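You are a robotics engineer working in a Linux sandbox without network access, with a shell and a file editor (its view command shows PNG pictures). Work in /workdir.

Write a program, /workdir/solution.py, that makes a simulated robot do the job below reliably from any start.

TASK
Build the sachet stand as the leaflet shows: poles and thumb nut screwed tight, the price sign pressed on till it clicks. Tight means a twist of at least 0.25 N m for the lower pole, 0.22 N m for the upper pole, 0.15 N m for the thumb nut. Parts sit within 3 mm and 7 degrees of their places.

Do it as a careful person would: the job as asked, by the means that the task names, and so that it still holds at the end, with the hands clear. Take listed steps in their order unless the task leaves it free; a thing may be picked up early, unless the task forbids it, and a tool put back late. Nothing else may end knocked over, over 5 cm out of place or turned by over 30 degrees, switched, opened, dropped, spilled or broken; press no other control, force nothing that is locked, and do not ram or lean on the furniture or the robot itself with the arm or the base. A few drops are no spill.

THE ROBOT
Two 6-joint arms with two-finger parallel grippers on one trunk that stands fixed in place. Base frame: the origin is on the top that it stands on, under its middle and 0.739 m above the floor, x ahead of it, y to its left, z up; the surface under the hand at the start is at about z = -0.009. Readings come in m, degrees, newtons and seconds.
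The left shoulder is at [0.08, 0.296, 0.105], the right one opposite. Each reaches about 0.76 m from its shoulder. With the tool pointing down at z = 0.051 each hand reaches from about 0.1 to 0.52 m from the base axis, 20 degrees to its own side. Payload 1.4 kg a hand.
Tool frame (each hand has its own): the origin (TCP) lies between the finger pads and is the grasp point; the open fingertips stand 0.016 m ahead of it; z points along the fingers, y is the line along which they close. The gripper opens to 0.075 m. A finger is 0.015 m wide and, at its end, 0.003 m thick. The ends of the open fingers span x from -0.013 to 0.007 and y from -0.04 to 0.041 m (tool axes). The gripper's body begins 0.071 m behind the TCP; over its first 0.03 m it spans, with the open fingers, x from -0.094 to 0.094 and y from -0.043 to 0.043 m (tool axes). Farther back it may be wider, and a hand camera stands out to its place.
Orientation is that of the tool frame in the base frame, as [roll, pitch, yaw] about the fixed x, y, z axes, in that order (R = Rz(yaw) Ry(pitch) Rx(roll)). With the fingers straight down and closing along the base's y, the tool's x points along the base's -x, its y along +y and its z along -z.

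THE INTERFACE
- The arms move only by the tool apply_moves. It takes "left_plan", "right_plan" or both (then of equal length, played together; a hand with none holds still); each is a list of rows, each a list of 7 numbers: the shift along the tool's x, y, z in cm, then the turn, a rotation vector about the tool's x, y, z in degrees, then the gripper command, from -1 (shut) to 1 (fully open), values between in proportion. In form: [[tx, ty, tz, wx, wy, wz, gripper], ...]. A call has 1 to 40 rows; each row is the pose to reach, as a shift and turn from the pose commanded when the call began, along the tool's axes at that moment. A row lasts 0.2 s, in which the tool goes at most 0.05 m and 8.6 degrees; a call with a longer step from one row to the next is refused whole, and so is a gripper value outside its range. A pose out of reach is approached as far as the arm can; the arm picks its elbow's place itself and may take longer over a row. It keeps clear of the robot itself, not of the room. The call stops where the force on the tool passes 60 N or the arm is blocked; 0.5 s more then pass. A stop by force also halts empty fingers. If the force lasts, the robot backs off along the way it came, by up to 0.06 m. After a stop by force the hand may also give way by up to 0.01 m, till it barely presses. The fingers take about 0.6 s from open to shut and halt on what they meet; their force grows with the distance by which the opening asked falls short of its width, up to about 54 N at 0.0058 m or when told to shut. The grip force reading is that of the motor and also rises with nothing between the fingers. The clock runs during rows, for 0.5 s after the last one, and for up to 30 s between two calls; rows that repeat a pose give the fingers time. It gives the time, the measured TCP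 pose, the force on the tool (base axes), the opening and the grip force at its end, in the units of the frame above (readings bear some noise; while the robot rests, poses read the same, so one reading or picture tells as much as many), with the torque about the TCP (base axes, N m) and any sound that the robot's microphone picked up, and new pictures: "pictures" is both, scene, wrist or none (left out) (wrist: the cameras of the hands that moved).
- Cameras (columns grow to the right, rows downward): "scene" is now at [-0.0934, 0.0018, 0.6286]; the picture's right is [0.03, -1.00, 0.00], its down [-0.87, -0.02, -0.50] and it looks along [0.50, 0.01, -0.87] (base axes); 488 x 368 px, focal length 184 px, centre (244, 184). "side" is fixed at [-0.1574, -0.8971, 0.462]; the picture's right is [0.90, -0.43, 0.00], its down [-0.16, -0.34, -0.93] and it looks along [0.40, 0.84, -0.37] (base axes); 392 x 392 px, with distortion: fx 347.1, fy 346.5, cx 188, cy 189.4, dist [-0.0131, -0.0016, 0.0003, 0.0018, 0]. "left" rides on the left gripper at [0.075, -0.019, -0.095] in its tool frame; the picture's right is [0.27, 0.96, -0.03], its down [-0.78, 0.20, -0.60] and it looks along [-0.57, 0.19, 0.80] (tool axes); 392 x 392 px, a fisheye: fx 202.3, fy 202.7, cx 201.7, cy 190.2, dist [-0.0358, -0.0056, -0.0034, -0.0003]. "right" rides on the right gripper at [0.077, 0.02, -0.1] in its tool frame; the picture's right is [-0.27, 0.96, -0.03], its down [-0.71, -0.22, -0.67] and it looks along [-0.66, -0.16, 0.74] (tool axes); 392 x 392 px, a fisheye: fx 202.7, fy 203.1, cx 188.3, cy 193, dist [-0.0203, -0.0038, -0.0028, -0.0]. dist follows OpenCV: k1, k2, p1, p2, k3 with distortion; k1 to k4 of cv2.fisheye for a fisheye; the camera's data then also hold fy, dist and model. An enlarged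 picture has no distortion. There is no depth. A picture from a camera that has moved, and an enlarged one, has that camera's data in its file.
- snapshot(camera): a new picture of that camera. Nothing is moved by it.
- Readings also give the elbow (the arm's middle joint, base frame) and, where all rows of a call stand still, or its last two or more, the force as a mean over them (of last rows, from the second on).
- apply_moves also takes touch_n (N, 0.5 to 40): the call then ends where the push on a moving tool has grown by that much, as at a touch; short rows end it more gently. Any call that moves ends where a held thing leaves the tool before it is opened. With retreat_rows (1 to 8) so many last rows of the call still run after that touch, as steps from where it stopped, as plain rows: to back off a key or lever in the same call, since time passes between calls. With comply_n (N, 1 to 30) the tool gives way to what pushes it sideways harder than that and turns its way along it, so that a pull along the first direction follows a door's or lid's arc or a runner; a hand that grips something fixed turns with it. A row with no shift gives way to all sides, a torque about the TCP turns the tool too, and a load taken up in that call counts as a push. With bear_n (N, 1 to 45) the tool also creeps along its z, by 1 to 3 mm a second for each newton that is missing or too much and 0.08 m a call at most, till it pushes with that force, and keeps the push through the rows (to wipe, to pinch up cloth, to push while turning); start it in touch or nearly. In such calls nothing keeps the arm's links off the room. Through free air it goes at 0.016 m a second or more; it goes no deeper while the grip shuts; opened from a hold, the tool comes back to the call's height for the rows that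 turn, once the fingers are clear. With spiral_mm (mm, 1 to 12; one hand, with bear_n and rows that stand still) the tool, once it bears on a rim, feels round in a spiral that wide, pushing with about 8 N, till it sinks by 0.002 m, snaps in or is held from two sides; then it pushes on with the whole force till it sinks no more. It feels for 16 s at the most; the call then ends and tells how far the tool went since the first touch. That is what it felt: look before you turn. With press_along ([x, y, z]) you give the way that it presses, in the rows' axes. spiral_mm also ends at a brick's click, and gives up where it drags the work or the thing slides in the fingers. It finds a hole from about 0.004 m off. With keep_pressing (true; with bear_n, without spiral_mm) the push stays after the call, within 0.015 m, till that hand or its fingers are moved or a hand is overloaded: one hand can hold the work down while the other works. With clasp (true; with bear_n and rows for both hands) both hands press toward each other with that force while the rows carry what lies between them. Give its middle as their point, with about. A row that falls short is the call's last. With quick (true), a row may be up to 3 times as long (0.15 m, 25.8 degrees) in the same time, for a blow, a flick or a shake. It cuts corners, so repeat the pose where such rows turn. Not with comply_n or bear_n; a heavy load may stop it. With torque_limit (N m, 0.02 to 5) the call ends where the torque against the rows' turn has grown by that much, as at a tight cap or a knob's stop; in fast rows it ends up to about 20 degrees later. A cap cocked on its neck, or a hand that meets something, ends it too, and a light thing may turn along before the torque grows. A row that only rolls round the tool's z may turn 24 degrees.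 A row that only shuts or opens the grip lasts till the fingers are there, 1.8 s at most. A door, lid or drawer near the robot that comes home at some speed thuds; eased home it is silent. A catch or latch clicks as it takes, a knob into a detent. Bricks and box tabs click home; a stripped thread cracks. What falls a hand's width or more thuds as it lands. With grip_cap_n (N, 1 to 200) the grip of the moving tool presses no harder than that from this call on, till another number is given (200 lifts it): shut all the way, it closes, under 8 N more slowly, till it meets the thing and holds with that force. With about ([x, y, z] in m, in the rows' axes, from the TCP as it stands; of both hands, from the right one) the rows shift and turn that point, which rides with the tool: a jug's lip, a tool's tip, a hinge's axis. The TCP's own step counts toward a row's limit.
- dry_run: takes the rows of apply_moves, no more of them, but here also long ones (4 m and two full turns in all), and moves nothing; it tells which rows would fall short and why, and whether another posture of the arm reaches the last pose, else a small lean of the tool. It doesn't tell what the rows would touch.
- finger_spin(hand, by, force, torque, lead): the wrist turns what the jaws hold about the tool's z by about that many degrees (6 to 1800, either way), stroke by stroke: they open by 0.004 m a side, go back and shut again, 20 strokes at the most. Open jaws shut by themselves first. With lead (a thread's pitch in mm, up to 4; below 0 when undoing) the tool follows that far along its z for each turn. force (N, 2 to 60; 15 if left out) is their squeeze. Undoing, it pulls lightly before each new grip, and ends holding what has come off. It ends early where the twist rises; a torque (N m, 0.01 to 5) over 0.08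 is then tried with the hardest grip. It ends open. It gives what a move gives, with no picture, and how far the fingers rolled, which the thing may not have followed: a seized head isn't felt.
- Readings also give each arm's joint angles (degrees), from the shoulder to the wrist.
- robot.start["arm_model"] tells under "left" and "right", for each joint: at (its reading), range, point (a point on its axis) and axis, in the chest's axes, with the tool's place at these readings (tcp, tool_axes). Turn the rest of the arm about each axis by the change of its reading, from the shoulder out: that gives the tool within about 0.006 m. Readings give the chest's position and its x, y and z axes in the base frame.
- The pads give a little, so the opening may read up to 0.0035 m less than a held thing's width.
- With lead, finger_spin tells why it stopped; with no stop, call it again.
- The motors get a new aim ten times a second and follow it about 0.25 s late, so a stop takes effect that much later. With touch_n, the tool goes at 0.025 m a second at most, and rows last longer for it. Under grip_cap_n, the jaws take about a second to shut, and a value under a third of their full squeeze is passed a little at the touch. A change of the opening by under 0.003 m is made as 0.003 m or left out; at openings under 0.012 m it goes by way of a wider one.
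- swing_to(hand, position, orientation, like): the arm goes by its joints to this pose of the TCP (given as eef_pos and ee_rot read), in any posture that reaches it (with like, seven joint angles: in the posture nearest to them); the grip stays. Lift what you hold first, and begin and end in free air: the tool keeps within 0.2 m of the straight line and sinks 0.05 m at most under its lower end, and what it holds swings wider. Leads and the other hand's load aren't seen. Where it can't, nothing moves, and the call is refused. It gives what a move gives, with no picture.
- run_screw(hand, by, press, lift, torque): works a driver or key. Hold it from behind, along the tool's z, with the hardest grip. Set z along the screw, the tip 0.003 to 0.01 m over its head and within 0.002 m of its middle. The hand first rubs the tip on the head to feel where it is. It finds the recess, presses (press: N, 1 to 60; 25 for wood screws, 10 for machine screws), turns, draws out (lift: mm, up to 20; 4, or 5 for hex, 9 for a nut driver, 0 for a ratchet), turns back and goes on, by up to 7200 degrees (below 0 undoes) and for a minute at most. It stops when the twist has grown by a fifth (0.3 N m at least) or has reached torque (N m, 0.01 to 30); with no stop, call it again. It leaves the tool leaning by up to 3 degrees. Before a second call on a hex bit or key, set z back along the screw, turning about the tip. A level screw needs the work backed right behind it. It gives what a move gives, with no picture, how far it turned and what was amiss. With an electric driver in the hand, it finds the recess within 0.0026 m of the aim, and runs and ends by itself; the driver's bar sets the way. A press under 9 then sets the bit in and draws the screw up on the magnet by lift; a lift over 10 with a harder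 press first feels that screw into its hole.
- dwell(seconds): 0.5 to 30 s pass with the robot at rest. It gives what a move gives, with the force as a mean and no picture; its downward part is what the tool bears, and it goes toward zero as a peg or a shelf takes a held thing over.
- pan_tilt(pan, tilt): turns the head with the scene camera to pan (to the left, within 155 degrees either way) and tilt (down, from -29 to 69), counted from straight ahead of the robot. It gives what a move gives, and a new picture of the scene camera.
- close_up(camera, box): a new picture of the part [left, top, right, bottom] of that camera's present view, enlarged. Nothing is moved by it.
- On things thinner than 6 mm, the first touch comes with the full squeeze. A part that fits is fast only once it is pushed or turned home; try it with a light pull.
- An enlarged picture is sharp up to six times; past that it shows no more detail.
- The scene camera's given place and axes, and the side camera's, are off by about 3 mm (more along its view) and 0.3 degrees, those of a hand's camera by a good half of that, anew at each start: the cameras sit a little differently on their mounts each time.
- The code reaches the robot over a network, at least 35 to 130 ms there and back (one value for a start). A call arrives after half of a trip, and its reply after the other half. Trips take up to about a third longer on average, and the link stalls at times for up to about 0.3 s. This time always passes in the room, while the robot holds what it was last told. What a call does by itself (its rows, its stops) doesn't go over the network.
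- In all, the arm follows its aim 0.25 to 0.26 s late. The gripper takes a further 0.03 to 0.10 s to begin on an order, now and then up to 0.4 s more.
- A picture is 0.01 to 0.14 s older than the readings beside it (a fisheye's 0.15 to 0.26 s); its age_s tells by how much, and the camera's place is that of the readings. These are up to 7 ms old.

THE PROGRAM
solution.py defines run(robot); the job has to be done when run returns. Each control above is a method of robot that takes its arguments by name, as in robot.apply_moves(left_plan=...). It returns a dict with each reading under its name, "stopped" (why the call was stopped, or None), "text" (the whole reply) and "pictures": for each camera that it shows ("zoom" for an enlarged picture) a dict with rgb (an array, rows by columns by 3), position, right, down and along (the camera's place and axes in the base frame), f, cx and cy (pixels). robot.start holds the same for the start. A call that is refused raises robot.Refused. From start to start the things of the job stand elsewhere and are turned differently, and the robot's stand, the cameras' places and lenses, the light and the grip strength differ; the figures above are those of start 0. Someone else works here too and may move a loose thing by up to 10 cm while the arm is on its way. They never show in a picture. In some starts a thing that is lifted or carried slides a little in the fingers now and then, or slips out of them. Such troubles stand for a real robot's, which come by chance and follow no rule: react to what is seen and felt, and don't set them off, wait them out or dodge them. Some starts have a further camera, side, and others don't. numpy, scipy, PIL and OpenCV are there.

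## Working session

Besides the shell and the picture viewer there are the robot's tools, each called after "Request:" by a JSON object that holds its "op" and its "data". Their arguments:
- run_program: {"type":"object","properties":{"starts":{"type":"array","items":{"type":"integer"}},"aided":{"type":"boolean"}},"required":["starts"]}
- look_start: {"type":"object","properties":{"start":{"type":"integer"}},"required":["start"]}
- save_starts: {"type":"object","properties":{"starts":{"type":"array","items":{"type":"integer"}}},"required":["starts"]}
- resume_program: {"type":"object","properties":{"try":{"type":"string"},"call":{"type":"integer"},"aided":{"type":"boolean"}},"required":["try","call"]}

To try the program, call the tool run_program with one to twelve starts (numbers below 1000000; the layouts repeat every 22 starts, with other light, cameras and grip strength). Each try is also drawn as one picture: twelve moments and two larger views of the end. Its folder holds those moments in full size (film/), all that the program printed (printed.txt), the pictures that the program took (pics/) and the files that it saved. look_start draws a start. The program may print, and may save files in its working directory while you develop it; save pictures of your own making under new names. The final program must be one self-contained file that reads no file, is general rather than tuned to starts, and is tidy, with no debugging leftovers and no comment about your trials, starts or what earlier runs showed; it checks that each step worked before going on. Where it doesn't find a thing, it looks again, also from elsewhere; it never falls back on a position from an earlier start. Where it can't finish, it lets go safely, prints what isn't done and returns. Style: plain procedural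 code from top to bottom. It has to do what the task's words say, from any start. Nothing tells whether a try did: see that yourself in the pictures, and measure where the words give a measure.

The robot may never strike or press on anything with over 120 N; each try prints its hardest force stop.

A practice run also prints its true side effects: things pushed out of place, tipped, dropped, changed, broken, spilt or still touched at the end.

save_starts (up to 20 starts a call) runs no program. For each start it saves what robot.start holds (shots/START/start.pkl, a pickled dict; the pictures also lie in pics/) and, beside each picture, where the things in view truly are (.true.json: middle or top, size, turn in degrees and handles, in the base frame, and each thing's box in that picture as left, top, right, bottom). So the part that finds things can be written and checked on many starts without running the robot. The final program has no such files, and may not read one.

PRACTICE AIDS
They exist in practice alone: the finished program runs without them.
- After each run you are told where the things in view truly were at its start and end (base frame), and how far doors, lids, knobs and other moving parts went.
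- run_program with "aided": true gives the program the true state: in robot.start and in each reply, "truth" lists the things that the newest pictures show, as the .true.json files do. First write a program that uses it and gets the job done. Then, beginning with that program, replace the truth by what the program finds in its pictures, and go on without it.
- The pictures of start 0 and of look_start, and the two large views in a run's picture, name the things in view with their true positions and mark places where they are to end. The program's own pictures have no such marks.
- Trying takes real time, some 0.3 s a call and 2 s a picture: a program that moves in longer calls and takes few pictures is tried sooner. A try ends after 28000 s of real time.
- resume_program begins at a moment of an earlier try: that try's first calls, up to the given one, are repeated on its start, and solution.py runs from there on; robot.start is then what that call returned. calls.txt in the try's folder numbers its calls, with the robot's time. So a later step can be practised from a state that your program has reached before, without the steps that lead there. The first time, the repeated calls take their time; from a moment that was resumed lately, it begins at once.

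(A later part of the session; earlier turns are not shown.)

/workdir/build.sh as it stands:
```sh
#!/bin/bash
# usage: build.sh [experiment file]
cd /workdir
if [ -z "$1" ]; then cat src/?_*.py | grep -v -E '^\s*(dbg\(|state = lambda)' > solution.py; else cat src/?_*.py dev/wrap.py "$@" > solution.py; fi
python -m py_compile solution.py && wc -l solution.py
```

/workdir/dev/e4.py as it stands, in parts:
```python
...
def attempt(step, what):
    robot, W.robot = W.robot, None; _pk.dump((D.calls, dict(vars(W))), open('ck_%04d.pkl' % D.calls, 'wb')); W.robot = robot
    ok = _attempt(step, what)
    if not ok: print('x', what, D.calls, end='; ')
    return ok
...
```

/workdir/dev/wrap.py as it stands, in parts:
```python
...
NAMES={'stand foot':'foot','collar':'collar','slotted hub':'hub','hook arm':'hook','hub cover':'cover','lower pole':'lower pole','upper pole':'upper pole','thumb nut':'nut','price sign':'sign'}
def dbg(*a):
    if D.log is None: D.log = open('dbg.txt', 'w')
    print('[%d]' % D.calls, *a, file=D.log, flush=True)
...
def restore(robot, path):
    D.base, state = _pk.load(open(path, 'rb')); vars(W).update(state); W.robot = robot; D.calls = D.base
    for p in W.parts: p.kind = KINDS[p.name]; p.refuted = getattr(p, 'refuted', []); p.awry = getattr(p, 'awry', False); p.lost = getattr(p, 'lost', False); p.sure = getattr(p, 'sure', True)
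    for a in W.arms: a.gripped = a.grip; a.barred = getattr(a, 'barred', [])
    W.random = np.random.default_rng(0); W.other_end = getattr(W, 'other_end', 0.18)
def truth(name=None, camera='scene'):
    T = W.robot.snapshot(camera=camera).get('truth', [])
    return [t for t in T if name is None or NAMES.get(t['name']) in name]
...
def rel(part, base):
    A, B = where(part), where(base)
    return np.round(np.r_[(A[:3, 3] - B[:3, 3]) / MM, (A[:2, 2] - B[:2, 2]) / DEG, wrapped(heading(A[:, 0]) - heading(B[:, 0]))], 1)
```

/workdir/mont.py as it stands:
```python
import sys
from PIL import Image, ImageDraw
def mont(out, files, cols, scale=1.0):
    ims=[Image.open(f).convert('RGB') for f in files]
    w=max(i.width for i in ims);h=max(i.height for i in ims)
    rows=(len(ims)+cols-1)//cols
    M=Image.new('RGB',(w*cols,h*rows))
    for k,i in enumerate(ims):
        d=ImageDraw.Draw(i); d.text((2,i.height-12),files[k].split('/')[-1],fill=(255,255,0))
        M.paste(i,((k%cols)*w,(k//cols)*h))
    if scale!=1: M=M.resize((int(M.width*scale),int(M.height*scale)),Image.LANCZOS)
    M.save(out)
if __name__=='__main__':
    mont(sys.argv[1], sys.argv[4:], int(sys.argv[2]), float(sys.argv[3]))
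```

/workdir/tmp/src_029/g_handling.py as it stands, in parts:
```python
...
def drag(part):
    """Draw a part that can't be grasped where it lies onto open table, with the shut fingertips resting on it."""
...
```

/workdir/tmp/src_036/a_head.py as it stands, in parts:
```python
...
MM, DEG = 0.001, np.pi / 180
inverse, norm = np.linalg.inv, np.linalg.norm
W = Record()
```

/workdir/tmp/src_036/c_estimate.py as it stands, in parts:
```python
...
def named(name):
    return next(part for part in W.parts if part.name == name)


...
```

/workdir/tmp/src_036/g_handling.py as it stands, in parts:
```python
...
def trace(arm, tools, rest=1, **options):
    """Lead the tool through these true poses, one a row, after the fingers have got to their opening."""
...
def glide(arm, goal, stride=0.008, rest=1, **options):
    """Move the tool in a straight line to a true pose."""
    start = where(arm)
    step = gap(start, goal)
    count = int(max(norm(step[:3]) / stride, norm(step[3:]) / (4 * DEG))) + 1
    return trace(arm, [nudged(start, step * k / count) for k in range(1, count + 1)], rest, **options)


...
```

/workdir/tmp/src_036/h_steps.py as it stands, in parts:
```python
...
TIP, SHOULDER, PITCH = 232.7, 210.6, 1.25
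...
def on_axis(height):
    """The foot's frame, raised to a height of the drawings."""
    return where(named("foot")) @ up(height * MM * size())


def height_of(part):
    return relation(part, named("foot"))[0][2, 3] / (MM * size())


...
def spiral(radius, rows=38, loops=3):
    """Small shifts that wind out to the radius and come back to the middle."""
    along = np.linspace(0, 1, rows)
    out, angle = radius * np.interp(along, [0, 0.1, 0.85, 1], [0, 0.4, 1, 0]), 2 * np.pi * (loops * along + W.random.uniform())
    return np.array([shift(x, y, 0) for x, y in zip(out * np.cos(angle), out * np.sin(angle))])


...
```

Request:
{"op": "run_program", "data": {"starts": [78,79,80,81,82,83,133,134,136,137,138,139]}}

```text
start 78: the program ran to its end; ended at 2034 s after 1053 calls; force stops 0; side effects: none; picture: runs/036_start78/film.png
truly, at the start (base frame, m): stand foot middle [0.206, -0.045, 0.014], turned -162.0 degrees; collar middle [0.396, -0.343, 0.001], turned -142.0 degrees; slotted hub middle [0.154, -0.222, 0.005], turned 143.0 degrees; hook arm middle [0.345, 0.362, 0.007], turned -125.0 degrees; hook arm middle [0.423, -0.07, 0.007], turned 110.0 degrees; hook arm middle [0.34, 0.094, 0.007], turned -86.0 degrees; hook arm middle [0.322, 0.232, 0.007], turned -116.0 degrees; hook arm middle [0.221, 0.196, 0.007], turned 76.0 degrees; hook arm middle [0.278, 0.144, 0.007], turned -48.0 degrees; hub cover middle [0.377, 0.021, -0.002], turned -42.0 degrees; lower pole middle [0.227, -0.279, 0.006], turned 104.0 degrees; upper pole middle [0.272, -0.187, 0.055], turned -86.0 degrees; thumb nut middle [0.431, -0.283, 0.0], turned 78.0 degrees; price sign middle [0.464, 0.184, 0.01], turned 87.0 degrees; rosette middle [0.33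, -0.366, 0.003], turned -43.0 degrees; plug-in bulb middle [0.277, -0.351, 0.004], turned -76.0 degrees
truly, at the end (base frame, m): stand foot middle [0.273, -0.099, 0.014], turned 89.0 degrees; collar middle [0.273, -0.099, 0.018], turned 146.0 degrees; slotted hub middle [0.272, -0.099, 0.175], turned 166.0 degrees; hook arm middle [0.321, -0.111, 0.18], turned -14.0 degrees; hook arm middle [0.286, -0.147, 0.18], turned -74.0 degrees; hook arm middle [0.307, -0.063, 0.18], turned 46.0 degrees; hook arm middle [0.258, -0.051, 0.18], turned 106.0 degrees; hook arm middle [0.224, -0.087, 0.18], turned 166.0 degrees; hook arm middle [0.238, -0.135, 0.18], turned -134.0 degrees; hub cover middle [0.273, -0.099, 0.189], turned 7.0 degrees; lower pole middle [0.273, -0.099, 0.065], turned 59.0 degrees; upper pole middle [0.273, -0.099, 0.155], turned 58.0 degrees; thumb nut middle [0.273, -0.099, 0.2], turned 58.0 degrees; price sign middle [0.273, -0.099, 0.222], turned 57.0 degrees; plug-in bulb middle [0.232, -0.354, 0.004], turned -100.0 degrees; plug-in bulb middle [0.277, -0.351, 0.004], turned -76.0 degrees
s foot 80 1; The sachet stand is built.
calls 1053 real s 2752

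start 79: the program ran to its end; ended at 1838 s after 1015 calls; force stops 0; side effects: none; picture: runs/036_start79/film.png
truly, at the start (base frame, m): stand foot middle [0.331, 0.016, 0.012], turned -103.0 degrees; collar middle [0.229, 0.26, -0.002], turned 0.0 degrees; slotted hub middle [0.211, 0.022, 0.002], turned -179.0 degrees; hook arm middle [0.435, 0.089, 0.004], turned -106.0 degrees; hook arm middle [0.346, 0.172, 0.004], turned -38.0 degrees; hook arm middle [0.196, -0.089, 0.004], turned 161.0 degrees; hook arm middle [0.353, 0.322, 0.004], turned 0.0 degrees; hook arm middle [0.373, 0.414, 0.004], turned 22.0 degrees; hook arm middle [0.426, 0.182, 0.004], turned 14.0 degrees; hub cover middle [0.367, -0.23, -0.005], turned -3.0 degrees; lower pole middle [0.276, -0.22, 0.004], turned -99.0 degrees; upper pole middle [0.343, -0.113, 0.054], turned -84.0 degrees; thumb nut middle [0.083, -0.102, -0.003], turned 150.0 degrees; price sign middle [0.111, 0.073, 0.008], turned 60.0 degrees; rosette middle [0.316, -0.353, 0.0], turned -44.0 degrees; rosette middle [0.438, -0.403, 0.0], turned -62.0 degrees
truly, at the end (base frame, m): stand foot middle [0.331, 0.017, 0.012], turned -107.0 degrees; collar middle [0.332, 0.017, 0.016], turned -76.0 degrees; slotted hub middle [0.332, 0.017, 0.181], turned 153.0 degrees; hook arm middle [0.375, 0.046, 0.187], turned 33.0 degrees; hook arm middle [0.288, -0.012, 0.187], turned -147.0 degrees; hook arm middle [0.379, -0.007, 0.187], turned -27.0 degrees; hook arm middle [0.285, 0.04, 0.187], turned 153.0 degrees; hook arm middle [0.329, 0.069, 0.187], turned 93.0 degrees; hook arm middle [0.335, -0.036, 0.187], turned -87.0 degrees; hub cover middle [0.331, 0.017, 0.197], turned -19.0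 degrees; lower pole middle [0.331, 0.016, 0.065], turned -62.0 degrees; upper pole middle [0.331, 0.016, 0.16], turned 41.0 degrees; thumb nut middle [0.331, 0.016, 0.207], turned -2.0 degrees; price sign middle [0.331, 0.016, 0.23], turned 127.0 degrees; plug-in bulb middle [0.253, -0.36, 0.001], turned -83.0 degrees; rosette middle [0.316, -0.353, 0.0], turned -44.0 degrees
The sachet stand is built.
calls 1015 real s 2640

start 80: the program ran to its end; ended at 1878 s after 1057 calls; force stops 0; side effects: none; picture: runs/036_start80/film.png
truly, at the start (base frame, m): stand foot middle [0.349, 0.039, 0.016], turned -72.0 degrees; collar middle [0.218, -0.136, 0.001], turned 100.0 degrees; slotted hub middle [0.382, -0.2, 0.005], turned -5.0 degrees; hook arm middle [0.293, 0.195, 0.008], turned -119.0 degrees; hook arm middle [0.411, -0.091, 0.008], turned 62.0 degrees; hook arm middle [0.375, 0.408, 0.008], turned -139.0 degrees; hook arm middle [0.414, 0.26, 0.008], turned -13.0 degrees; hook arm middle [0.278, -0.185, 0.008], turned 174.0 degrees; hook arm middle [0.135, 0.225, 0.008], turned -113.0 degrees; hub cover middle [0.307, -0.109, -0.002], turned -52.0 degrees; lower pole middle [0.272, 0.389, 0.007], turned 46.0 degrees; upper pole middle [0.479, -0.113, 0.062], turned -86.0 degrees; thumb nut middle [0.168, 0.015, 0.0], turned -178.0 degrees; price sign middle [0.299, 0.277, 0.011], turned -92.0 degrees; rosette middle [0.387, -0.363, 0.002], turned -53.0 degrees; rosette middle [0.464, -0.362, 0.002], turned -76.0 degrees
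truly, at the end (base frame, m): stand foot middle [0.348, 0.039, 0.016], turned -73.0 degrees; collar middle [0.348, 0.039, 0.02], turned 124.0 degrees; slotted hub middle [0.348, 0.039, 0.199], turned -73.0 degrees; hook arm middle [0.404, 0.026, 0.205], turned -13.0 degrees; hook arm middle [0.365, -0.015, 0.205], turned -73.0 degrees; hook arm middle [0.293, 0.052, 0.205], turned 167.0 degrees; hook arm middle [0.332, 0.093, 0.205], turned 107.0 degrees; hook arm middle [0.31, -0.003, 0.205], turned -133.0 degrees; hook arm middle [0.387, 0.081, 0.205], turned 47.0 degrees; hub cover middle [0.348, 0.039, 0.215], turned -73.0 degrees; lower pole middle [0.348, 0.039, 0.073], turned -52.0 degrees; upper pole middle [0.348, 0.039, 0.176], turned -75.0 degrees; thumb nut middle [0.348, 0.039, 0.227], turned -94.0 degrees; price sign middle [0.348, 0.039, 0.252], turned -146.0 degrees; plug-in bulb middle [0.293, -0.328, 0.002], turned -88.0 degrees; plug-in bulb middle [0.25, -0.396, 0.002], turned -101.0 degrees
s lower pole 59 1; x 2 541; s hook 542 1; The sachet stand is built.
calls 1057 real s 2541

start 81: the program ran to its end; ended at 1369 s after 733 calls; force stops 0; side effects: none; picture: runs/036_start81/film.png
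truly, at the start (base frame, m): stand foot middle [0.368, 0.06, 0.013], turned 90.0 degrees; collar middle [0.449, 0.222, -0.002], turned 154.0 degrees; slotted hub middle [0.337, 0.452, 0.003], turned -76.0 degrees; hook arm middle [0.459, 0.382, 0.005], turned 25.0 degrees; hook arm middle [0.074, 0.105, 0.005], turned -11.0 degrees; hook arm middle [0.483, 0.312, 0.005], turned 172.0 degrees; hook arm middle [0.177, 0.045, 0.005], turned -158.0 degrees; hook arm middle [0.381, 0.271, 0.005], turned 5.0 degrees; hook arm middle [0.293, 0.377, 0.005], turned -48.0 degrees; hub cover middle [0.472, -0.204, -0.005], turned -10.0 degrees; lower pole middle [0.476, 0.097, 0.004], turned 121.0 degrees; upper pole middle [0.364, -0.094, 0.057], turned -101.0 degrees; thumb nut middle [0.275, -0.044, -0.003], turned -56.0 degrees; price sign middle [0.108, -0.032, 0.008], turned 165.0 degrees; rosette middle [0.336, -0.254, 0.0], turned -139.0 degrees; rosette middle [0.334, -0.352, 0.0], turned -132.0 degrees
truly, at the end (base frame, m): stand foot middle [0.367, 0.06, 0.013], turned 86.0 degrees; collar middle [0.367, 0.06, 0.017], turned 131.0 degrees; slotted hub middle [0.397, 0.205, 0.003], turned -123.0 degrees; hook arm middle [0.459, 0.382, 0.005], turned 25.0 degrees; hook arm middle [0.074, 0.105, 0.005], turned -11.0 degrees; hook arm middle [0.483, 0.312, 0.005], turned 172.0 degrees; hook arm middle [0.177, 0.045, 0.005], turned -158.0 degrees; hook arm middle [0.381, 0.271, 0.005], turned 5.0 degrees; hook arm middle [0.293, 0.377, 0.005], turned -48.0 degrees; hub cover middle [0.472, -0.204, -0.005], turned -10.0 degrees; lower pole middle [0.367, 0.06, 0.068], turned -107.0 degrees; upper pole middle [0.367, 0.06, 0.168], turned 89.0 degrees; thumb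 nut middle [0.275, -0.044, -0.003], turned -56.0 degrees; price sign middle [0.108, -0.032, 0.008], turned 165.0 degrees; plug-in bulb middle [0.236, -0.369, 0.001], turned -80.0 degrees; rosette middle [0.334, -0.352, 0.0], turned -132.0 degrees
x hub 469; x hub 520; x hub 569; x hub 620; x hub 671; x hub 722; Not done: hub
Not done: hook 1
Not done: hook 2
Not done: hook 3
Not done: hook 4
Not done: hook 5
Not done: hook 6
Not done: cover
Not done: nut
Not done: sign
calls 733 real s 1772

start 82: the program ran to its end; ended at 1965 s after 1063 calls; force stops 0; side effects: none; picture: runs/036_start82/film.png
truly, at the start (base frame, m): stand foot middle [0.399, 0.289, 0.021], turned -167.0 degrees; collar middle [0.269, -0.061, 0.006], turned 72.0 degrees; slotted hub middle [0.366, 0.026, 0.01], turned -92.0 degrees; hook arm middle [0.24, 0.198, 0.013], turned 80.0 degrees; hook arm middle [0.454, 0.615, 0.013], turned 90.0 degrees; hook arm middle [0.329, 0.463, 0.013], turned -89.0 degrees; hook arm middle [0.258, 0.435, 0.013], turned -176.0 degrees; hook arm middle [0.059, 0.547, 0.013], turned 26.0 degrees; hook arm middle [0.097, 0.16, 0.013], turned -107.0 degrees; hub cover middle [0.185, 0.097, 0.003], turned 3.0 degrees; lower pole middle [0.51, 0.525, 0.012], turned -172.0 degrees; upper pole middle [0.365, 0.11, 0.064], turned -107.0 degrees; thumb nut middle [0.309, 0.605, 0.005], turned 5.0 degrees; price sign middle [0.228, 0.308, 0.016], turned -133.0 degrees; rosette middle [0.472, -0.325, 0.007], turned -132.0 degrees; rosette middle [0.37, -0.2, 0.007], turned -97.0 degrees
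truly, at the end (base frame, m): stand foot middle [0.399, 0.29, 0.021], turned -171.0 degrees; collar middle [0.398, 0.289, 0.025], turned 118.0 degrees; slotted hub middle [0.399, 0.289, 0.195], turned -93.0 degrees; hook arm middle [0.444, 0.26, 0.201], turned -33.0 degrees; hook arm middle [0.447, 0.314, 0.201], turned 27.0 degrees; hook arm middle [0.351, 0.265, 0.201], turned -153.0 degrees; hook arm middle [0.354, 0.319, 0.201], turned 147.0 degrees; hook arm middle [0.396, 0.235, 0.201], turned -93.0 degrees; hook arm middle [0.402, 0.343, 0.201], turned 87.0 degrees; hub cover middle [0.399, 0.29, 0.211], turned 85.0 degrees; lower pole middle [0.399, 0.29, 0.075], turned 163.0 degrees; upper pole middle [0.399, 0.29, 0.173], turned -119.0 degrees; thumb nut middle [0.399, 0.29, 0.222], turned 174.0 degrees; price sign middle [0.399, 0.29, 0.245], turned 158.0 degrees; lantern frame middle [0.328, -0.416, 0.026], turned -81.0 degrees; plug-in bulb middle [0.278, -0.168, 0.008], turned -93.0 degrees
s nut 61 1; s hook 506 1; The sachet stand is built.
calls 1063 real s 2625

start 83: the program ran to its end; ended at 1827 s after 1045 calls; force stops 0; side effects: none; picture: runs/036_start83/film.png
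truly, at the start (base frame, m): stand foot middle [0.385, 0.028, 0.012], turned -60.0 degrees; collar middle [0.374, -0.171, -0.002], turned 120.0 degrees; slotted hub middle [0.277, -0.132, 0.002], turned 3.0 degrees; hook arm middle [0.258, 0.187, 0.004], turned 106.0 degrees; hook arm middle [0.465, 0.221, 0.004], turned 133.0 degrees; hook arm middle [0.215, -0.014, 0.004], turned -145.0 degrees; hook arm middle [0.373, 0.186, 0.004], turned 41.0 degrees; hook arm middle [0.403, 0.441, 0.004], turned 144.0 degrees; hook arm middle [0.221, 0.107, 0.004], turned 17.0 degrees; hub cover middle [0.396, 0.32, -0.005], turned 111.0 degrees; lower pole middle [0.317, 0.275, 0.003], turned 139.0 degrees; upper pole middle [0.382, -0.095, 0.053], turned -116.0 degrees; thumb nut middle [0.126, -0.143, -0.003], turned -54.0 degrees; price sign middle [0.168, 0.304, 0.007], turned -114.0 degrees; rosette middle [0.333, -0.27, -0.001], turned -100.0 degrees; rosette middle [0.462, -0.34, -0.001], turned -46.0 degrees
truly, at the end (base frame, m): stand foot middle [0.385, 0.032, 0.012], turned -77.0 degrees; collar middle [0.385, 0.031, 0.015], turned 73.0 degrees; slotted hub middle [0.385, 0.031, 0.176], turned -79.0 degrees; hook arm middle [0.347, -0.002, 0.181], turned -139.0 degrees; hook arm middle [0.376, 0.081, 0.181], turned 101.0 degrees; hook arm middle [0.337, 0.048, 0.181], turned 161.0 degrees; hook arm middle [0.424, 0.064, 0.181], turned 41.0 degrees; hook arm middle [0.395, -0.019, 0.181], turned -79.0 degrees; hook arm middle [0.433, 0.014, 0.181], turned -19.0 degrees; hub cover middle [0.385, 0.032, 0.191], turned 67.0 degrees; lower pole middle [0.385, 0.032, 0.063], turned -164.0 degrees; upper pole middle [0.385, 0.032, 0.155], turned -78.0 degrees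; thumb nut middle [0.385, 0.032, 0.201], turned -34.0 degrees; price sign middle [0.385, 0.032, 0.224], turned -93.0 degrees; rosette middle [0.303, -0.37, -0.001], turned -112.0 degrees; plug-in bulb middle [0.243, -0.395, 0.0], turned -148.0 degrees
s nut 61 1; The sachet stand is built.
calls 1045 real s 2693

start 133: the program ran to its end; ended at 2248 s after 1127 calls; force stops 0; side effects: none; picture: runs/036_start133/film.png
truly, at the start (base frame, m): stand foot middle [0.356, -0.074, 0.021], turned -109.0 degrees; collar middle [0.266, -0.25, 0.007], turned 112.0 degrees; slotted hub middle [0.125, -0.102, 0.011], turned -50.0 degrees; hook arm middle [0.185, 0.233, 0.013], turned -139.0 degrees; hook arm middle [0.253, -0.006, 0.013], turned -112.0 degrees; hook arm middle [0.471, -0.119, 0.013], turned -94.0 degrees; hook arm middle [0.419, 0.125, 0.013], turned -54.0 degrees; hook arm middle [0.468, 0.135, 0.013], turned 105.0 degrees; hook arm middle [0.336, 0.178, 0.013], turned -99.0 degrees; hub cover middle [0.35, -0.327, 0.004], turned -42.0 degrees; lower pole middle [0.279, 0.189, 0.012], turned -79.0 degrees; upper pole middle [0.494, -0.227, 0.064], turned -125.0 degrees; thumb nut middle [0.18, 0.108, 0.006], turned 137.0 degrees; price sign middle [0.265, 0.101, 0.016], turned -103.0 degrees; rosette middle [0.423, -0.403, 0.008], turned -97.0 degrees; rosette middle [0.349, -0.422, 0.008], turned -113.0 degrees
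truly, at the end (base frame, m): stand foot middle [0.356, -0.075, 0.021], turned -111.0 degrees; collar middle [0.357, -0.075, 0.025], turned 121.0 degrees; slotted hub middle [0.357, -0.075, 0.193], turned 123.0 degrees; hook arm middle [0.328, -0.03, 0.199], turned 123.0 degrees; hook arm middle [0.303, -0.078, 0.199], turned -177.0 degrees; hook arm middle [0.381, -0.027, 0.199], turned 63.0 degrees; hook arm middle [0.332, -0.122, 0.199], turned -117.0 degrees; hook arm middle [0.41, -0.073, 0.199], turned 3.0 degrees; hook arm middle [0.386, -0.12, 0.199], turned -57.0 degrees; hub cover middle [0.356, -0.075, 0.209], turned -1.0 degrees; lower pole middle [0.356, -0.075, 0.075], turned 45.0 degrees; upper pole middle [0.356, -0.075, 0.172], turned 56.0 degrees; thumb nut middle [0.356, -0.075, 0.22], turned 82.0 degrees; price sign middle [0.356, -0.075, 0.243], turned -135.0 degrees; plug-in bulb middle [0.276, -0.426, 0.008], turned -112.0 degrees; rosette middle [0.349, -0.422, 0.008], turned -113.0 degrees
The sachet stand is built.
calls 1127 real s 3190

start 134: the program ran to its end; ended at 1935 s after 1104 calls; force stops 0; side effects: none; picture: runs/036_start134/film.png
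truly, at the start (base frame, m): stand foot middle [0.371, 0.047, 0.012], turned -172.0 degrees; collar middle [0.151, 0.058, -0.002], turned 178.0 degrees; slotted hub middle [0.162, -0.141, 0.002], turned 58.0 degrees; hook arm middle [0.354, 0.425, 0.004], turned -123.0 degrees; hook arm middle [0.456, 0.203, 0.004], turned -83.0 degrees; hook arm middle [0.186, 0.465, 0.004], turned 78.0 degrees; hook arm middle [0.088, 0.146, 0.004], turned -147.0 degrees; hook arm middle [0.481, 0.333, 0.004], turned 88.0 degrees; hook arm middle [0.234, 0.256, 0.004], turned 121.0 degrees; hub cover middle [0.348, -0.164, -0.005], turned -125.0 degrees; lower pole middle [0.298, 0.254, 0.004], turned 91.0 degrees; upper pole middle [0.446, -0.1, 0.055], turned -101.0 degrees; thumb nut middle [0.368, 0.271, -0.003], turned 95.0 degrees; price sign middle [0.165, 0.384, 0.008], turned 168.0 degrees; rosette middle [0.329, -0.27, -0.001], turned -77.0 degrees; rosette middle [0.418, -0.366, -0.001], turned -63.0 degrees
truly, at the end (base frame, m): stand foot middle [0.358, 0.053, 0.012], turned 114.0 degrees; collar middle [0.359, 0.053, 0.016], turned 126.0 degrees; slotted hub middle [0.358, 0.053, 0.184], turned 35.0 degrees; hook arm middle [0.353, 0.106, 0.19], turned 95.0 degrees; hook arm middle [0.362, 0.0, 0.19], turned -85.0 degrees; hook arm middle [0.31, 0.076, 0.19], turned 155.0 degrees; hook arm middle [0.402, 0.083, 0.19], turned 35.0 degrees; hook arm middle [0.406, 0.03, 0.19], turned -25.0 degrees; hook arm middle [0.314, 0.023, 0.19], turned -145.0 degrees; hub cover middle [0.359, 0.053, 0.199], turned -150.0 degrees; lower pole middle [0.358, 0.053, 0.066], turned -26.0 degrees; upper pole middle [0.358, 0.053, 0.162], turned 141.0 degrees; thumb nut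 middle [0.358, 0.053, 0.21], turned -124.0 degrees; price sign middle [0.358, 0.053, 0.234], turned -142.0 degrees; plug-in bulb middle [0.261, -0.303, -0.001], turned -84.0 degrees; plug-in bulb middle [0.299, -0.354, -0.001], turned -67.0 degrees
s sign 57 1; The sachet stand is built.
calls 1104 real s 2707

start 136: the program ran to its end; ended at 1816 s after 1004 calls; force stops 0; side effects: none; picture: runs/036_start136/film.png
truly, at the start (base frame, m): stand foot middle [0.419, -0.12, 0.021], turned -100.0 degrees; collar middle [0.379, -0.434, 0.007], turned 12.0 degrees; slotted hub middle [0.204, -0.366, 0.011], turned -137.0 degrees; hook arm middle [0.286, -0.089, 0.013], turned -143.0 degrees; hook arm middle [0.138, 0.137, 0.013], turned -122.0 degrees; hook arm middle [0.209, -0.013, 0.013], turned 45.0 degrees; hook arm middle [0.441, 0.246, 0.013], turned -58.0 degrees; hook arm middle [0.321, 0.022, 0.013], turned 141.0 degrees; hook arm middle [0.51, 0.135, 0.013], turned 81.0 degrees; hub cover middle [0.416, 0.041, 0.004], turned -80.0 degrees; lower pole middle [0.272, -0.259, 0.012], turned 12.0 degrees; upper pole middle [0.365, -0.276, 0.062], turned -97.0 degrees; thumb nut middle [0.177, -0.172, 0.006], turned 108.0 degrees; price sign middle [0.416, 0.133, 0.016], turned 130.0 degrees; rosette middle [0.306, -0.471, 0.008], turned -130.0 degrees; rosette middle [0.413, -0.513, 0.008], turned -77.0 degrees
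truly, at the end (base frame, m): stand foot middle [0.409, -0.11, 0.021], turned 139.0 degrees; collar middle [0.409, -0.11, 0.024], turned -61.0 degrees; slotted hub middle [0.409, -0.11, 0.187], turned 42.0 degrees; hook arm middle [0.399, -0.06, 0.193], turned 102.0 degrees; hook arm middle [0.458, -0.126, 0.193], turned -18.0 degrees; hook arm middle [0.371, -0.145, 0.193], turned -138.0 degrees; hook arm middle [0.421, -0.161, 0.193], turned -78.0 degrees; hook arm middle [0.36, -0.095, 0.193], turned 162.0 degrees; hook arm middle [0.448, -0.076, 0.193], turned 42.0 degrees; hub cover middle [0.409, -0.11, 0.202], turned -136.0 degrees; lower pole middle [0.409, -0.11, 0.072], turned -5.0 degrees; upper pole middle [0.409, -0.11, 0.166], turned -156.0 degrees; thumb nut middle [0.409, -0.11, 0.213], turned -129.0 degrees; price sign middle [0.409, -0.11, 0.235], turned 104.0 degrees; plug-in bulb middle [0.205, -0.442, 0.009], turned -75.0 degrees; plug-in bulb middle [0.242, -0.454, 0.009], turned -75.0 degrees
s hub 61 1; The sachet stand is built.
calls 1004 real s 2537

start 137: the program ran to its end; ended at 2045 s after 1107 calls; force stops 0; side effects: none; picture: runs/036_start137/film.png
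truly, at the start (base frame, m): stand foot middle [0.407, 0.215, 0.019], turned -123.0 degrees; collar middle [0.464, 0.496, 0.004], turned 82.0 degrees; slotted hub middle [0.36, 0.56, 0.008], turned -62.0 degrees; hook arm middle [0.242, 0.278, 0.011], turned -126.0 degrees; hook arm middle [0.12, 0.435, 0.011], turned 14.0 degrees; hook arm middle [0.191, 0.483, 0.011], turned 104.0 degrees; hook arm middle [0.273, 0.361, 0.011], turned 160.0 degrees; hook arm middle [0.243, 0.576, 0.011], turned 145.0 degrees; hook arm middle [0.487, 0.411, 0.011], turned -7.0 degrees; hub cover middle [0.24, 0.028, 0.001], turned -170.0 degrees; lower pole middle [0.542, -0.029, 0.01], turned 138.0 degrees; upper pole middle [0.41, 0.03, 0.064], turned -90.0 degrees; thumb nut middle [0.337, 0.014, 0.003], turned -51.0 degrees; price sign middle [0.251, 0.168, 0.014], turned -49.0 degrees; rosette middle [0.416, -0.289, 0.005], turned -75.0 degrees; rosette middle [0.48, -0.256, 0.005], turned -74.0 degrees
truly, at the end (base frame, m): stand foot middle [0.404, 0.215, 0.019], turned -128.0 degrees; collar middle [0.404, 0.215, 0.023], turned 22.0 degrees; slotted hub middle [0.404, 0.215, 0.2], turned 137.0 degrees; hook arm middle [0.351, 0.198, 0.206], turned -163.0 degrees; hook arm middle [0.446, 0.177, 0.206], turned -43.0 degrees; hook arm middle [0.458, 0.232, 0.206], turned 17.0 degrees; hook arm middle [0.392, 0.16, 0.206], turned -103.0 degrees; hook arm middle [0.417, 0.27, 0.206], turned 77.0 degrees; hook arm middle [0.363, 0.253, 0.206], turned 137.0 degrees; hub cover middle [0.404, 0.215, 0.216], turned -120.0 degrees; lower pole middle [0.404, 0.215, 0.075], turned 148.0 degrees; upper pole middle [0.404, 0.215, 0.177], turned 172.0 degrees; thumb nut middle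 [0.404, 0.215, 0.228], turned -73.0 degrees; price sign middle [0.404, 0.215, 0.253], turned 6.0 degrees; plug-in bulb middle [0.241, -0.279, 0.005], turned -73.0 degrees; rosette middle [0.313, -0.249, 0.005], turned -68.0 degrees
s hub 58 1; s hook 79 1; s lower pole 160 1; s lower pole 190 1; x hub 502; The sachet stand is built.
calls 1107 real s 2813

start 138: the program ran to its end; ended at 1923 s after 1082 calls; force stops 0; side effects: none; picture: runs/036_start138/film.png
truly, at the start (base frame, m): stand foot middle [0.353, -0.087, 0.013], turned 174.0 degrees; collar middle [0.466, 0.035, -0.001], turned -162.0 degrees; slotted hub middle [0.168, -0.355, 0.003], turned 28.0 degrees; hook arm middle [0.165, 0.036, 0.005], turned 169.0 degrees; hook arm middle [0.204, -0.039, 0.005], turned 69.0 degrees; hook arm middle [0.452, -0.192, 0.005], turned -76.0 degrees; hook arm middle [0.179, 0.149, 0.005], turned 54.0 degrees; hook arm middle [0.324, 0.369, 0.005], turned -85.0 degrees; hook arm middle [0.361, 0.083, 0.005], turned -72.0 degrees; hub cover middle [0.221, -0.208, -0.005], turned 27.0 degrees; lower pole middle [0.437, 0.177, 0.004], turned 137.0 degrees; upper pole middle [0.368, -0.227, 0.059], turned -92.0 degrees; thumb nut middle [0.283, 0.107, -0.003], turned 143.0 degrees; price sign middle [0.517, 0.229, 0.009], turned -167.0 degrees; rosette middle [0.419, -0.432, -0.001], turned -60.0 degrees; rosette middle [0.254, -0.433, -0.001], turned -112.0 degrees
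truly, at the end (base frame, m): stand foot middle [0.353, -0.087, 0.013], turned 171.0 degrees; collar middle [0.353, -0.088, 0.018], turned 154.0 degrees; slotted hub middle [0.353, -0.087, 0.195], turned -55.0 degrees; hook arm middle [0.409, -0.083, 0.201], turned 5.0 degrees; hook arm middle [0.297, -0.092, 0.201], turned -175.0 degrees; hook arm middle [0.377, -0.036, 0.201], turned 65.0 degrees; hook arm middle [0.329, -0.138, 0.201], turned -115.0 degrees; hook arm middle [0.321, -0.041, 0.201], turned 125.0 degrees; hook arm middle [0.385, -0.133, 0.201], turned -55.0 degrees; hub cover middle [0.353, -0.087, 0.211], turned 79.0 degrees; lower pole middle [0.353, -0.087, 0.07], turned 72.0 degrees; upper pole middle [0.353, -0.087, 0.172], turned -165.0 degrees; thumb nut middle [0.353, -0.087, 0.223], turned -96.0 degrees; price sign middle [0.353, -0.087, 0.247], turned 111.0 degrees; rosette middle [0.254, -0.433, -0.001], turned -112.0 degrees; plug-in bulb middle [0.179, -0.423, 0.0], turned -99.0 degrees
s hub 61 1; s sign 1022 1; The sachet stand is built.
calls 1082 real s 2499

start 139: the program ran to its end; ended at 1800 s after 1048 calls; force stops 0; side effects: none; picture: runs/036_start139/film.png
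truly, at the start (base frame, m): stand foot middle [0.359, 0.176, 0.013], turned 102.0 degrees; collar middle [0.422, 0.326, -0.001], turned -143.0 degrees; slotted hub middle [0.203, -0.013, 0.003], turned -167.0 degrees; hook arm middle [0.213, 0.136, 0.005], turned 148.0 degrees; hook arm middle [0.499, -0.07, 0.005], turned -92.0 degrees; hook arm middle [0.371, 0.433, 0.005], turned 83.0 degrees; hook arm middle [0.424, 0.476, 0.005], turned 128.0 degrees; hook arm middle [0.156, 0.222, 0.005], turned 155.0 degrees; hook arm middle [0.087, 0.46, 0.005], turned -22.0 degrees; hub cover middle [0.372, -0.142, -0.004], turned 43.0 degrees; lower pole middle [0.325, 0.306, 0.005], turned -38.0 degrees; upper pole middle [0.44, 0.01, 0.058], turned -50.0 degrees; thumb nut middle [0.371, -0.023, -0.002], turned -79.0 degrees; price sign middle [0.44, 0.576, 0.009], turned 141.0 degrees; rosette middle [0.451, -0.269, 0.0], turned -99.0 degrees; rosette middle [0.408, -0.352, 0.0], turned -146.0 degrees
truly, at the end (base frame, m): stand foot middle [0.355, 0.179, 0.013], turned 89.0 degrees; collar middle [0.355, 0.178, 0.018], turned 170.0 degrees; slotted hub middle [0.355, 0.179, 0.19], turned -178.0 degrees; hook arm middle [0.384, 0.133, 0.196], turned -58.0 degrees; hook arm middle [0.41, 0.181, 0.196], turned 2.0 degrees; hook arm middle [0.3, 0.177, 0.196], turned -178.0 degrees; hook arm middle [0.329, 0.131, 0.196], turned -118.0 degrees; hook arm middle [0.326, 0.226, 0.196], turned 122.0 degrees; hook arm middle [0.381, 0.228, 0.196], turned 62.0 degrees; hub cover middle [0.355, 0.179, 0.206], turned 79.0 degrees; lower pole middle [0.355, 0.179, 0.068], turned 76.0 degrees; upper pole middle [0.355, 0.179, 0.168], turned 125.0 degrees; thumb nut middle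 [0.355, 0.179, 0.217], turned -176.0 degrees; price sign middle [0.355, 0.179, 0.241], turned 84.0 degrees; plug-in bulb middle [0.295, -0.304, 0.001], turned -139.0 degrees; plug-in bulb middle [0.224, -0.314, 0.001], turned -46.0 degrees
s hook 786 1; The sachet stand is built.
calls 1048 real s 2381
```

```bash
cd /workdir; ./dv 036_start81 400 570 'EDGE hub|STEP' 90 | sed 's/EDGE hub//; s/\(\.[0-9]\)[0-9]\{5,\}/\1/'; echo; ./dv 036_start137 440 540 'EDGE hub|STEP|SEAT' 90 | sed 's/EDGE hub//; s/\(\.[0-9]\)[0-9]\{5,\}/\1/'; ./dv 036_start81 436 452 'mv' 150; for d in runs/0{29,32,33,34,36}_*; do echo -n "$(echo $d | sed 's/.*start//'):$(grep -c 'EDGE hub 210' $d/dbg.txt)/$(grep -o 'size [0-9.]\{4\}' $d/dbg.txt | cut -c6-) "; done
```

```text
[411] STEP upper pole True
[436]  232.7 0 [-1. .9 241.6 -.3 .3 -69.8] 231.3
[438]  232.7 1 [.4 -.3 236.8 .1 -.1 -69.9] 226.7
[439]  210.6 0 [1.3 .2 218.5 -.7 .5 -69.6] 209.2
[441]  210.6 1 [-.4 -1.4 218.5 -.6 .3 -70.] 209.2
[448]  210.6 2 [.8 .1 219. -.7 .5 -69.8] 209.6
[450]  210.6 3 [1.4 .5 218.1 -.5 .4 -69.6] 208.8
[457]  210.6 4 [.2 -1. 218.7 -.7 .6 -69.6] 209.4
[459]  210.6 5 [-.4 -.4 218.3 -.7 .8 -69.8] 209.0
[466]  210.6 6 [.8 -.4 218.7 -.6 .5 -69.6] 209.3
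[468]  210.6 7 [.9 -.1 217.8 -.9 .6 -69.6] 208.5
[469] STEP hub False
[487]  232.7 0 [-.3 .7 241.2 -.3 .2 -72.1] 231.0
[489]  232.7 1 [.3 .1 237.3 0. -0. -72.1] 227.2
[490]  210.6 0 [.8 -.2 218.4 -.4 .3 -72.2] 209.0
[492]  210.6 1 [1.1 -1.5 217.6 -.6 .5 -72.1] 208.4
[499]  210.6 2 [.9 -.1 218.6 -.7 .5 -72.2] 209.3
[501]  210.6 3 [.4 .2 217.7 -.4 .4 -72.2] 208.4
[508]  210.6 4 [1.2 0. 218.7 -.9 .6 -72.1] 209.4
[510]  210.6 5 [.3 -.7 218.3 -.9 .4 -72.1] 209.0
[517]  210.6 6 [1. -.8 218.5 -1. .6 -72.1] 209.2
[519]  210.6 7 [-.1 -1.3 217.9 -.8 .8 -72.3] 208.7
[520] STEP hub False
[538]  232.7 0 [.7 -.1 237.7 -.1 .1 -72.3] 227.6
[539]  210.6 0 [.8 -.3 218.5 -.6 .4 -72.2] 209.2
[541]  210.6 1 [.6 -.6 218.3 -.6 .6 -72.2] 209.0
[548]  210.6 2 [1.3 -.3 218.9 -.7 .4 -72.2] 209.6
[550]  210.6 3 [.4 -.3 218.6 -.8 .6 -72.3] 209.3
[557]  210.6 4 [1. -.6 218.7 -.8 .6 -72.3] 209.4
[559]  210.6 5 [.3 -.3 218.5 -.7 .4 -72.3] 209.2
[566]  210.6 6 [.8 -.8 218.5 -.8 .5 -72.4] 209.2
[568]  210.6 7 [.2 -1.1 218.3 -.8 .7 -72.3] 209.0
[569] STEP hub False

[488] STEP upper pole True
[502] STEP hub False
12:1/0.94 13:1/0.99 14:2/1.07 15:6/1.03 16:0/1.02 17:1/0.97 18:1/0.92 19:2/0.97 20:2/1.04 21:1/0.92 110:2/0.98 113:1/0.98 34:2/0.95 35:1/0.98 36:2/1.06 37:2/1.03 38:1/1.02 39:1/0.96 40:1/0.91 41:6/0.97 42:2/1.04 43:1/0.93 111:1/1.01 112:1/0.99 114:1/0.97 115:2/1.06 116:2/1.05 117:1/1.03 118:1/1.04 119:1/0.94 120:1/0.96 121:1/1.04 135:1/0.98 157:1/0.99 132:2/0.97 141:1/0.94 56:1/0.94 57:1/0.99 58:1/1.06 59:10/1.04 60:1/1.02 61:2/0.96 62:2/0.92 63:2/0.97 64:2/1.03 65:1/0.93 133:2/1.01 134:1/1.00 136:1/0.98 137:1/1.06 138:2/1.06 139:2/1.03 78:1/0.94 79:1/0.99 80:1/1.07 81:48/1.03 82:1/1.02 83:1/0.96 
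```

```bash
cd /workdir && R=runs/036_start81; ./dv 036_start81 434 470 'apply' 130 | sed 's/t [0-9.]* //'; ./dv 036_start81 420 448 fit 100; python3 mont.py tmp/a.png 3 0.9 $(for c in 0431 0433 0443 0444 0445 0447; do ls $R/fit_${c}_* | head -1; done)
```

```text
[434] mv l 5} [.3621,.0576,.2689] F [1.6,-.7,1.7] M [.04,.02,-.06] w .0597 49.7
[436] mv l 5} [.3617,.0577,.2658] F [1.3,-.6,2.6] M [.07,.03,-.04] w .0597 49.7
[437] mv l 39} [.3667,.0537,.2639] F [1.0,-1.0,1.3] M [.01,.06,.01] w .0597 49.5
[438] mv l 4} [.363,.0565,.2605] F [3.3,-2.4,1.9] M [.01,-.02,.04] w .0597 50.1
[439] mv l 13} [.3639,.0574,.2429] F [1.7,-1.7,2.0] M [.04,.02,-.05] w .0597 50.1
[440] mv l 39} [.363,.0571,.2428] F [2.6,-2.3,2.5] M [-.02,.05,.07] w .0597 49.3
[441] mv l 4} [.362,.0553,.2427] F [1.1,-1.1,2.2] M [.02,.08,.04] w .0597 49.1
[442] mv l 5} [.3641,.0577,.2432] F [-3.1,.8,-2.7] M [-.02,-.07,.02] w .0597 49.8
[448] mv l 4} [.3638,.0582,.2429] F [.6,-.5,2.2] M [.03,.07,-.05] w .0597 50.1
[449] mv l 39} [.3644,.0591,.2421] F [-1.5,.8,-1.4] M [-.05,-.02,.03] w .0597 49.9
[450] mv l 4} [.3633,.057,.2418] F [-.2,1.1,4.6] M [.0,.08,-.03] w .0597 50.4
[451] mv l 5} [.3625,.0558,.2442] F [-.6,.9,-4.4] M [-.04,-.04,-.01] w .0597 50.0
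[457] mv l 5} [.3619,.0557,.2427] F [1.3,-1.0,3.0] M [.04,.03,.03] w .0597 50.5
[458] mv l 39} [.3629,.0572,.2426] F [-.8,.9,-1.5] M [-.04,-.01,-.05] w .0597 50.4
[459] mv l 4} [.3619,.0571,.2424] F [3.8,-1.5,2.3] M [.0,.02,-.05] w .0597 49.8
[460] mv l 5} [.3631,.0568,.2467] F [-.9,1.1,-2.9] M [-.07,-.03,.01] w .0597 49.5
[466] mv l 6} [.3627,.0566,.2427] F [2.2,-1.5,1.7] M [.02,.01,-.03] w .0597 49.6
[467] mv l 39} [.363,.0564,.2427] F [1.1,-1.7,.6] M [.04,.0,.06] w .0597 50.0
[468] mv l 4} [.3625,.0568,.2419] F [1.2,-1.7,.4] M [-.04,-.06,.07] w .0597 50.4
[469] mv l 17} [.3607,.0591,.2843] F [-3.3,.7,-2.6] M [-.01,-.04,.04] w .0597 50.1
[420] fit scene lower pole sup .67 sh .50 sur 1 mm [.2 -.2 1.1] deg [.4 2.8 4.7]
[421] fit scene upper pole sup .78 sh .91 sur 1 mm [-.5 -.3 .2] deg [0. 6.3 11.]
[423] fit left hub sup .57 sh .83 sur 11 mm [-.6 -.5 2.7] deg [-.1 .1 -.5]
[424] fit left lower pole sup .62 sh .51 sur 0 mm [.2 .2 .6] deg [0. .6 -.3]
[425] fit left upper pole sup .72 sh .91 sur 2 mm [.2 -.9 .6] deg [1. -4.6 .7]
[426] fit scene lower pole sup .68 sh .52 sur 1 mm [.2 .1 -0.] deg [-0. -.4 -.9]
[427] fit scene upper pole sup .81 sh .85 sur 1 mm [-.3 .6 -0.] deg [-.6 -5.9 -9.9]
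[429] fit left hub sup .51 sh .83 sur 2 mm [-.2 -0. 1.2] deg [-.3 -0. -.1]
[430] fit left lower pole sup .62 sh .52 sur 2 mm [.4 .1 -.4] deg [.2 8. -1.2]
[431] fit left upper pole sup .75 sh .86 sur 1 mm [.2 .1 -1.] deg [.9 -10.1 1.5]
[432] fit scene lower pole sup .70 sh .51 sur 1 mm [.3 .2 -.6] deg [.2 3.3 6.]
[433] fit scene upper pole sup .82 sh .81 sur 1 mm [-.1 .1 .2] deg [-.2 4.9 8.3]
[435] fit left hub sup .52 sh .83 sur 0 mm [-0. -.1 .5] deg [.1 0. -0.]
[443] fit left hub sup .55 sh .82 sur 0 mm [0. .1 0.] deg [-.3 -.8 .2]
[444] fit left lower pole sup .60 sh .55 sur 1 mm [-.6 -.5 -.4] deg [.1 -.4 -0.]
[445] fit left upper pole sup .78 sh .65 sur 2 mm [.1 -.4 -.3] deg [-.1 10.5 -1.5]
[446] fit scene lower pole sup .70 sh .52 sur 1 mm [.2 -.2 .2] deg [-0. .3 .5]
[447] fit scene upper pole sup .80 sh .51 sur 0 mm [-.3 -.2 .6] deg [-.3 -1.9 -3.2]
```

View /workdir/tmp/a.png

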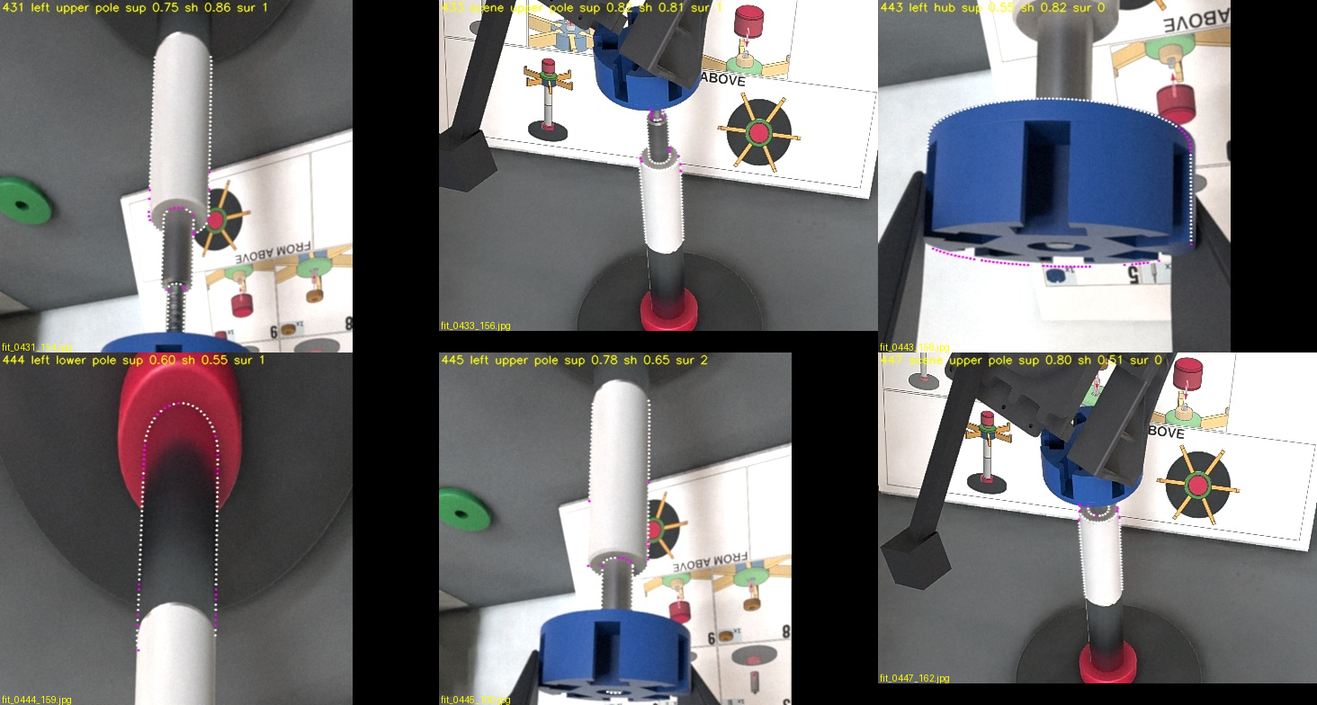

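```bash
cd /workdir && cat > dev/e8.py <<'E'
def tt(tag, arm, part):
    T = {NAMES.get(t['name']): t for c in ('scene', 'left') for t in truth(None, c)}
    h, u = T.get('hub'), T.get('upper pole')
    dbg('EDGE', tag, rel(part, named('foot'))[:5], round(height_of(part), 1), 'true', h and u and np.round((np.array(h['centre']) - u['centre']) * 1000, 1), h and h['tilt'], u and u['tilt'], u and u['centre'], W.reply['left_contact_force'])
_pe = pass_edge
def pass_edge(arm, part, spin, edge):
    if edge != SHOULDER: return _pe(arm, part, spin, edge)
    tool = lambda height: on_axis(edge + height) @ spin @ inverse(part.pose)
    dbg('EDGE drag', arm.drag.ravel(), arm.q)
    tt('before', arm, part)
    for h in -5.5, -8, -11, -14:
        glide(arm, tool(h), 0.002, free=False); tt(h, arm, part)
        if height_of(part) < edge - 4: raise SystemError
    for h in -6, -9, -12:
        trace(arm, spiral(4 * MM) @ tool(h), free=False); tt(('sp', h), arm, part)
        if height_of(part) < edge - 4: raise SystemError
    raise SystemError
def experiment(robot):
    restore(robot, '/workdir/runs/036_start81/ck_0469.pkl')
    attempt(slip_on, "hub")
E
./build.sh dev/e8.py
```

```text
2391 solution.py
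```

Request:
{"op": "resume_program", "data": {"try": "036_start81", "call": 469, "aided": true}}

```text
start 81: the program ran to its end; ended at 1006 s after 28 calls; force stops 0; side effects: sachet hub is still touched; picture: runs/037_start81/film.png
truly, at the start (base frame, m): stand foot middle [0.368, 0.06, 0.013], turned 90.0 degrees; collar middle [0.449, 0.222, -0.002], turned 154.0 degrees; slotted hub middle [0.337, 0.452, 0.003], turned -76.0 degrees; hook arm middle [0.459, 0.382, 0.005], turned 25.0 degrees; hook arm middle [0.074, 0.105, 0.005], turned -11.0 degrees; hook arm middle [0.483, 0.312, 0.005], turned 172.0 degrees; hook arm middle [0.177, 0.045, 0.005], turned -158.0 degrees; hook arm middle [0.381, 0.271, 0.005], turned 5.0 degrees; hook arm middle [0.293, 0.377, 0.005], turned -48.0 degrees; hub cover middle [0.472, -0.204, -0.005], turned -10.0 degrees; lower pole middle [0.476, 0.097, 0.004], turned 121.0 degrees; upper pole middle [0.364, -0.094, 0.057], turned -101.0 degrees; thumb nut middle [0.275, -0.044, -0.003], turned -56.0 degrees; price sign middle [0.108, -0.032, 0.008], turned 165.0 degrees; rosette middle [0.336, -0.254, 0.0], turned -139.0 degrees; rosette middle [0.334, -0.352, 0.0], turned -132.0 degrees
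truly, at the end (base frame, m): stand foot middle [0.368, 0.06, 0.013], turned 86.0 degrees; collar middle [0.367, 0.059, 0.017], turned 131.0 degrees; slotted hub middle [0.367, 0.06, 0.218], turned -147.0 degrees; hook arm middle [0.459, 0.382, 0.005], turned 25.0 degrees; hook arm middle [0.074, 0.105, 0.005], turned -11.0 degrees; hook arm middle [0.483, 0.312, 0.005], turned 172.0 degrees; hook arm middle [0.177, 0.045, 0.005], turned -158.0 degrees; hook arm middle [0.381, 0.271, 0.005], turned 5.0 degrees; hook arm middle [0.293, 0.377, 0.005], turned -48.0 degrees; hub cover middle [0.472, -0.204, -0.005], turned -10.0 degrees; lower pole middle [0.368, 0.06, 0.068], turned -107.0 degrees; upper pole middle [0.368, 0.06, 0.168], turned 89.0 degrees; thumb nut middle [0.275, -0.044, -0.003], turned -56.0 degrees; price sign middle [0.108, -0.032, 0.008], turned 165.0 degrees; sachet stand leaflet middle [0.63, 0.079, 0.114], turned -97.0 degrees; plug-in bulb middle [0.236, -0.369, 0.001], turned -80.0 degrees
   ~~~~~~~~~^^^^^^^^^^^^^^^^^^^^^^^
  File "solution.py", line 2384, in pass_edge
    if height_of(part) < edge - 4: raise SystemError
                                   ^^^^^^^^^^^^^^^^^
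SystemError

calls 497 real s 1206
```

```bash
cd /workdir && ./dv 037_start81 469 600 'EDGE' 220
```

```text
[487] EDGE hub 232.7 0 [.8 .8 240.9 -.5 .4 -72.1] 230.6421680840755
[489] EDGE hub 232.7 1 [.5 -.1 236.7 -0. 0. -72.] 226.6089400343283
[489] EDGE drag [-.08 -.31 -.37 -.51 -.01 -.15 .05 -.07 -.07 -.04 0. -.02] [-39.1 -.83 82.93 53.14 -.52 -4.97]
[491] EDGE before [.5 -.1 236.7 -0. 0.] 226.6 true [-3. 2. 73.] 1 0 [.368,.06,.168] [1.8,-1.5,1.6]
[494] EDGE -5.5 [.9 -.6 218.1 -.7 .5] 208.8 true [-3. 2. 55.] 1 0 [.368,.06,.168] [1.4,-.8,1.2]
[497] EDGE -8 [2.5 -1.8 213.4 -.6 .5] 204.4 true [-1. 0. 50.] 1 0 [.368,.06,.168] [.7,.5,.6]
```

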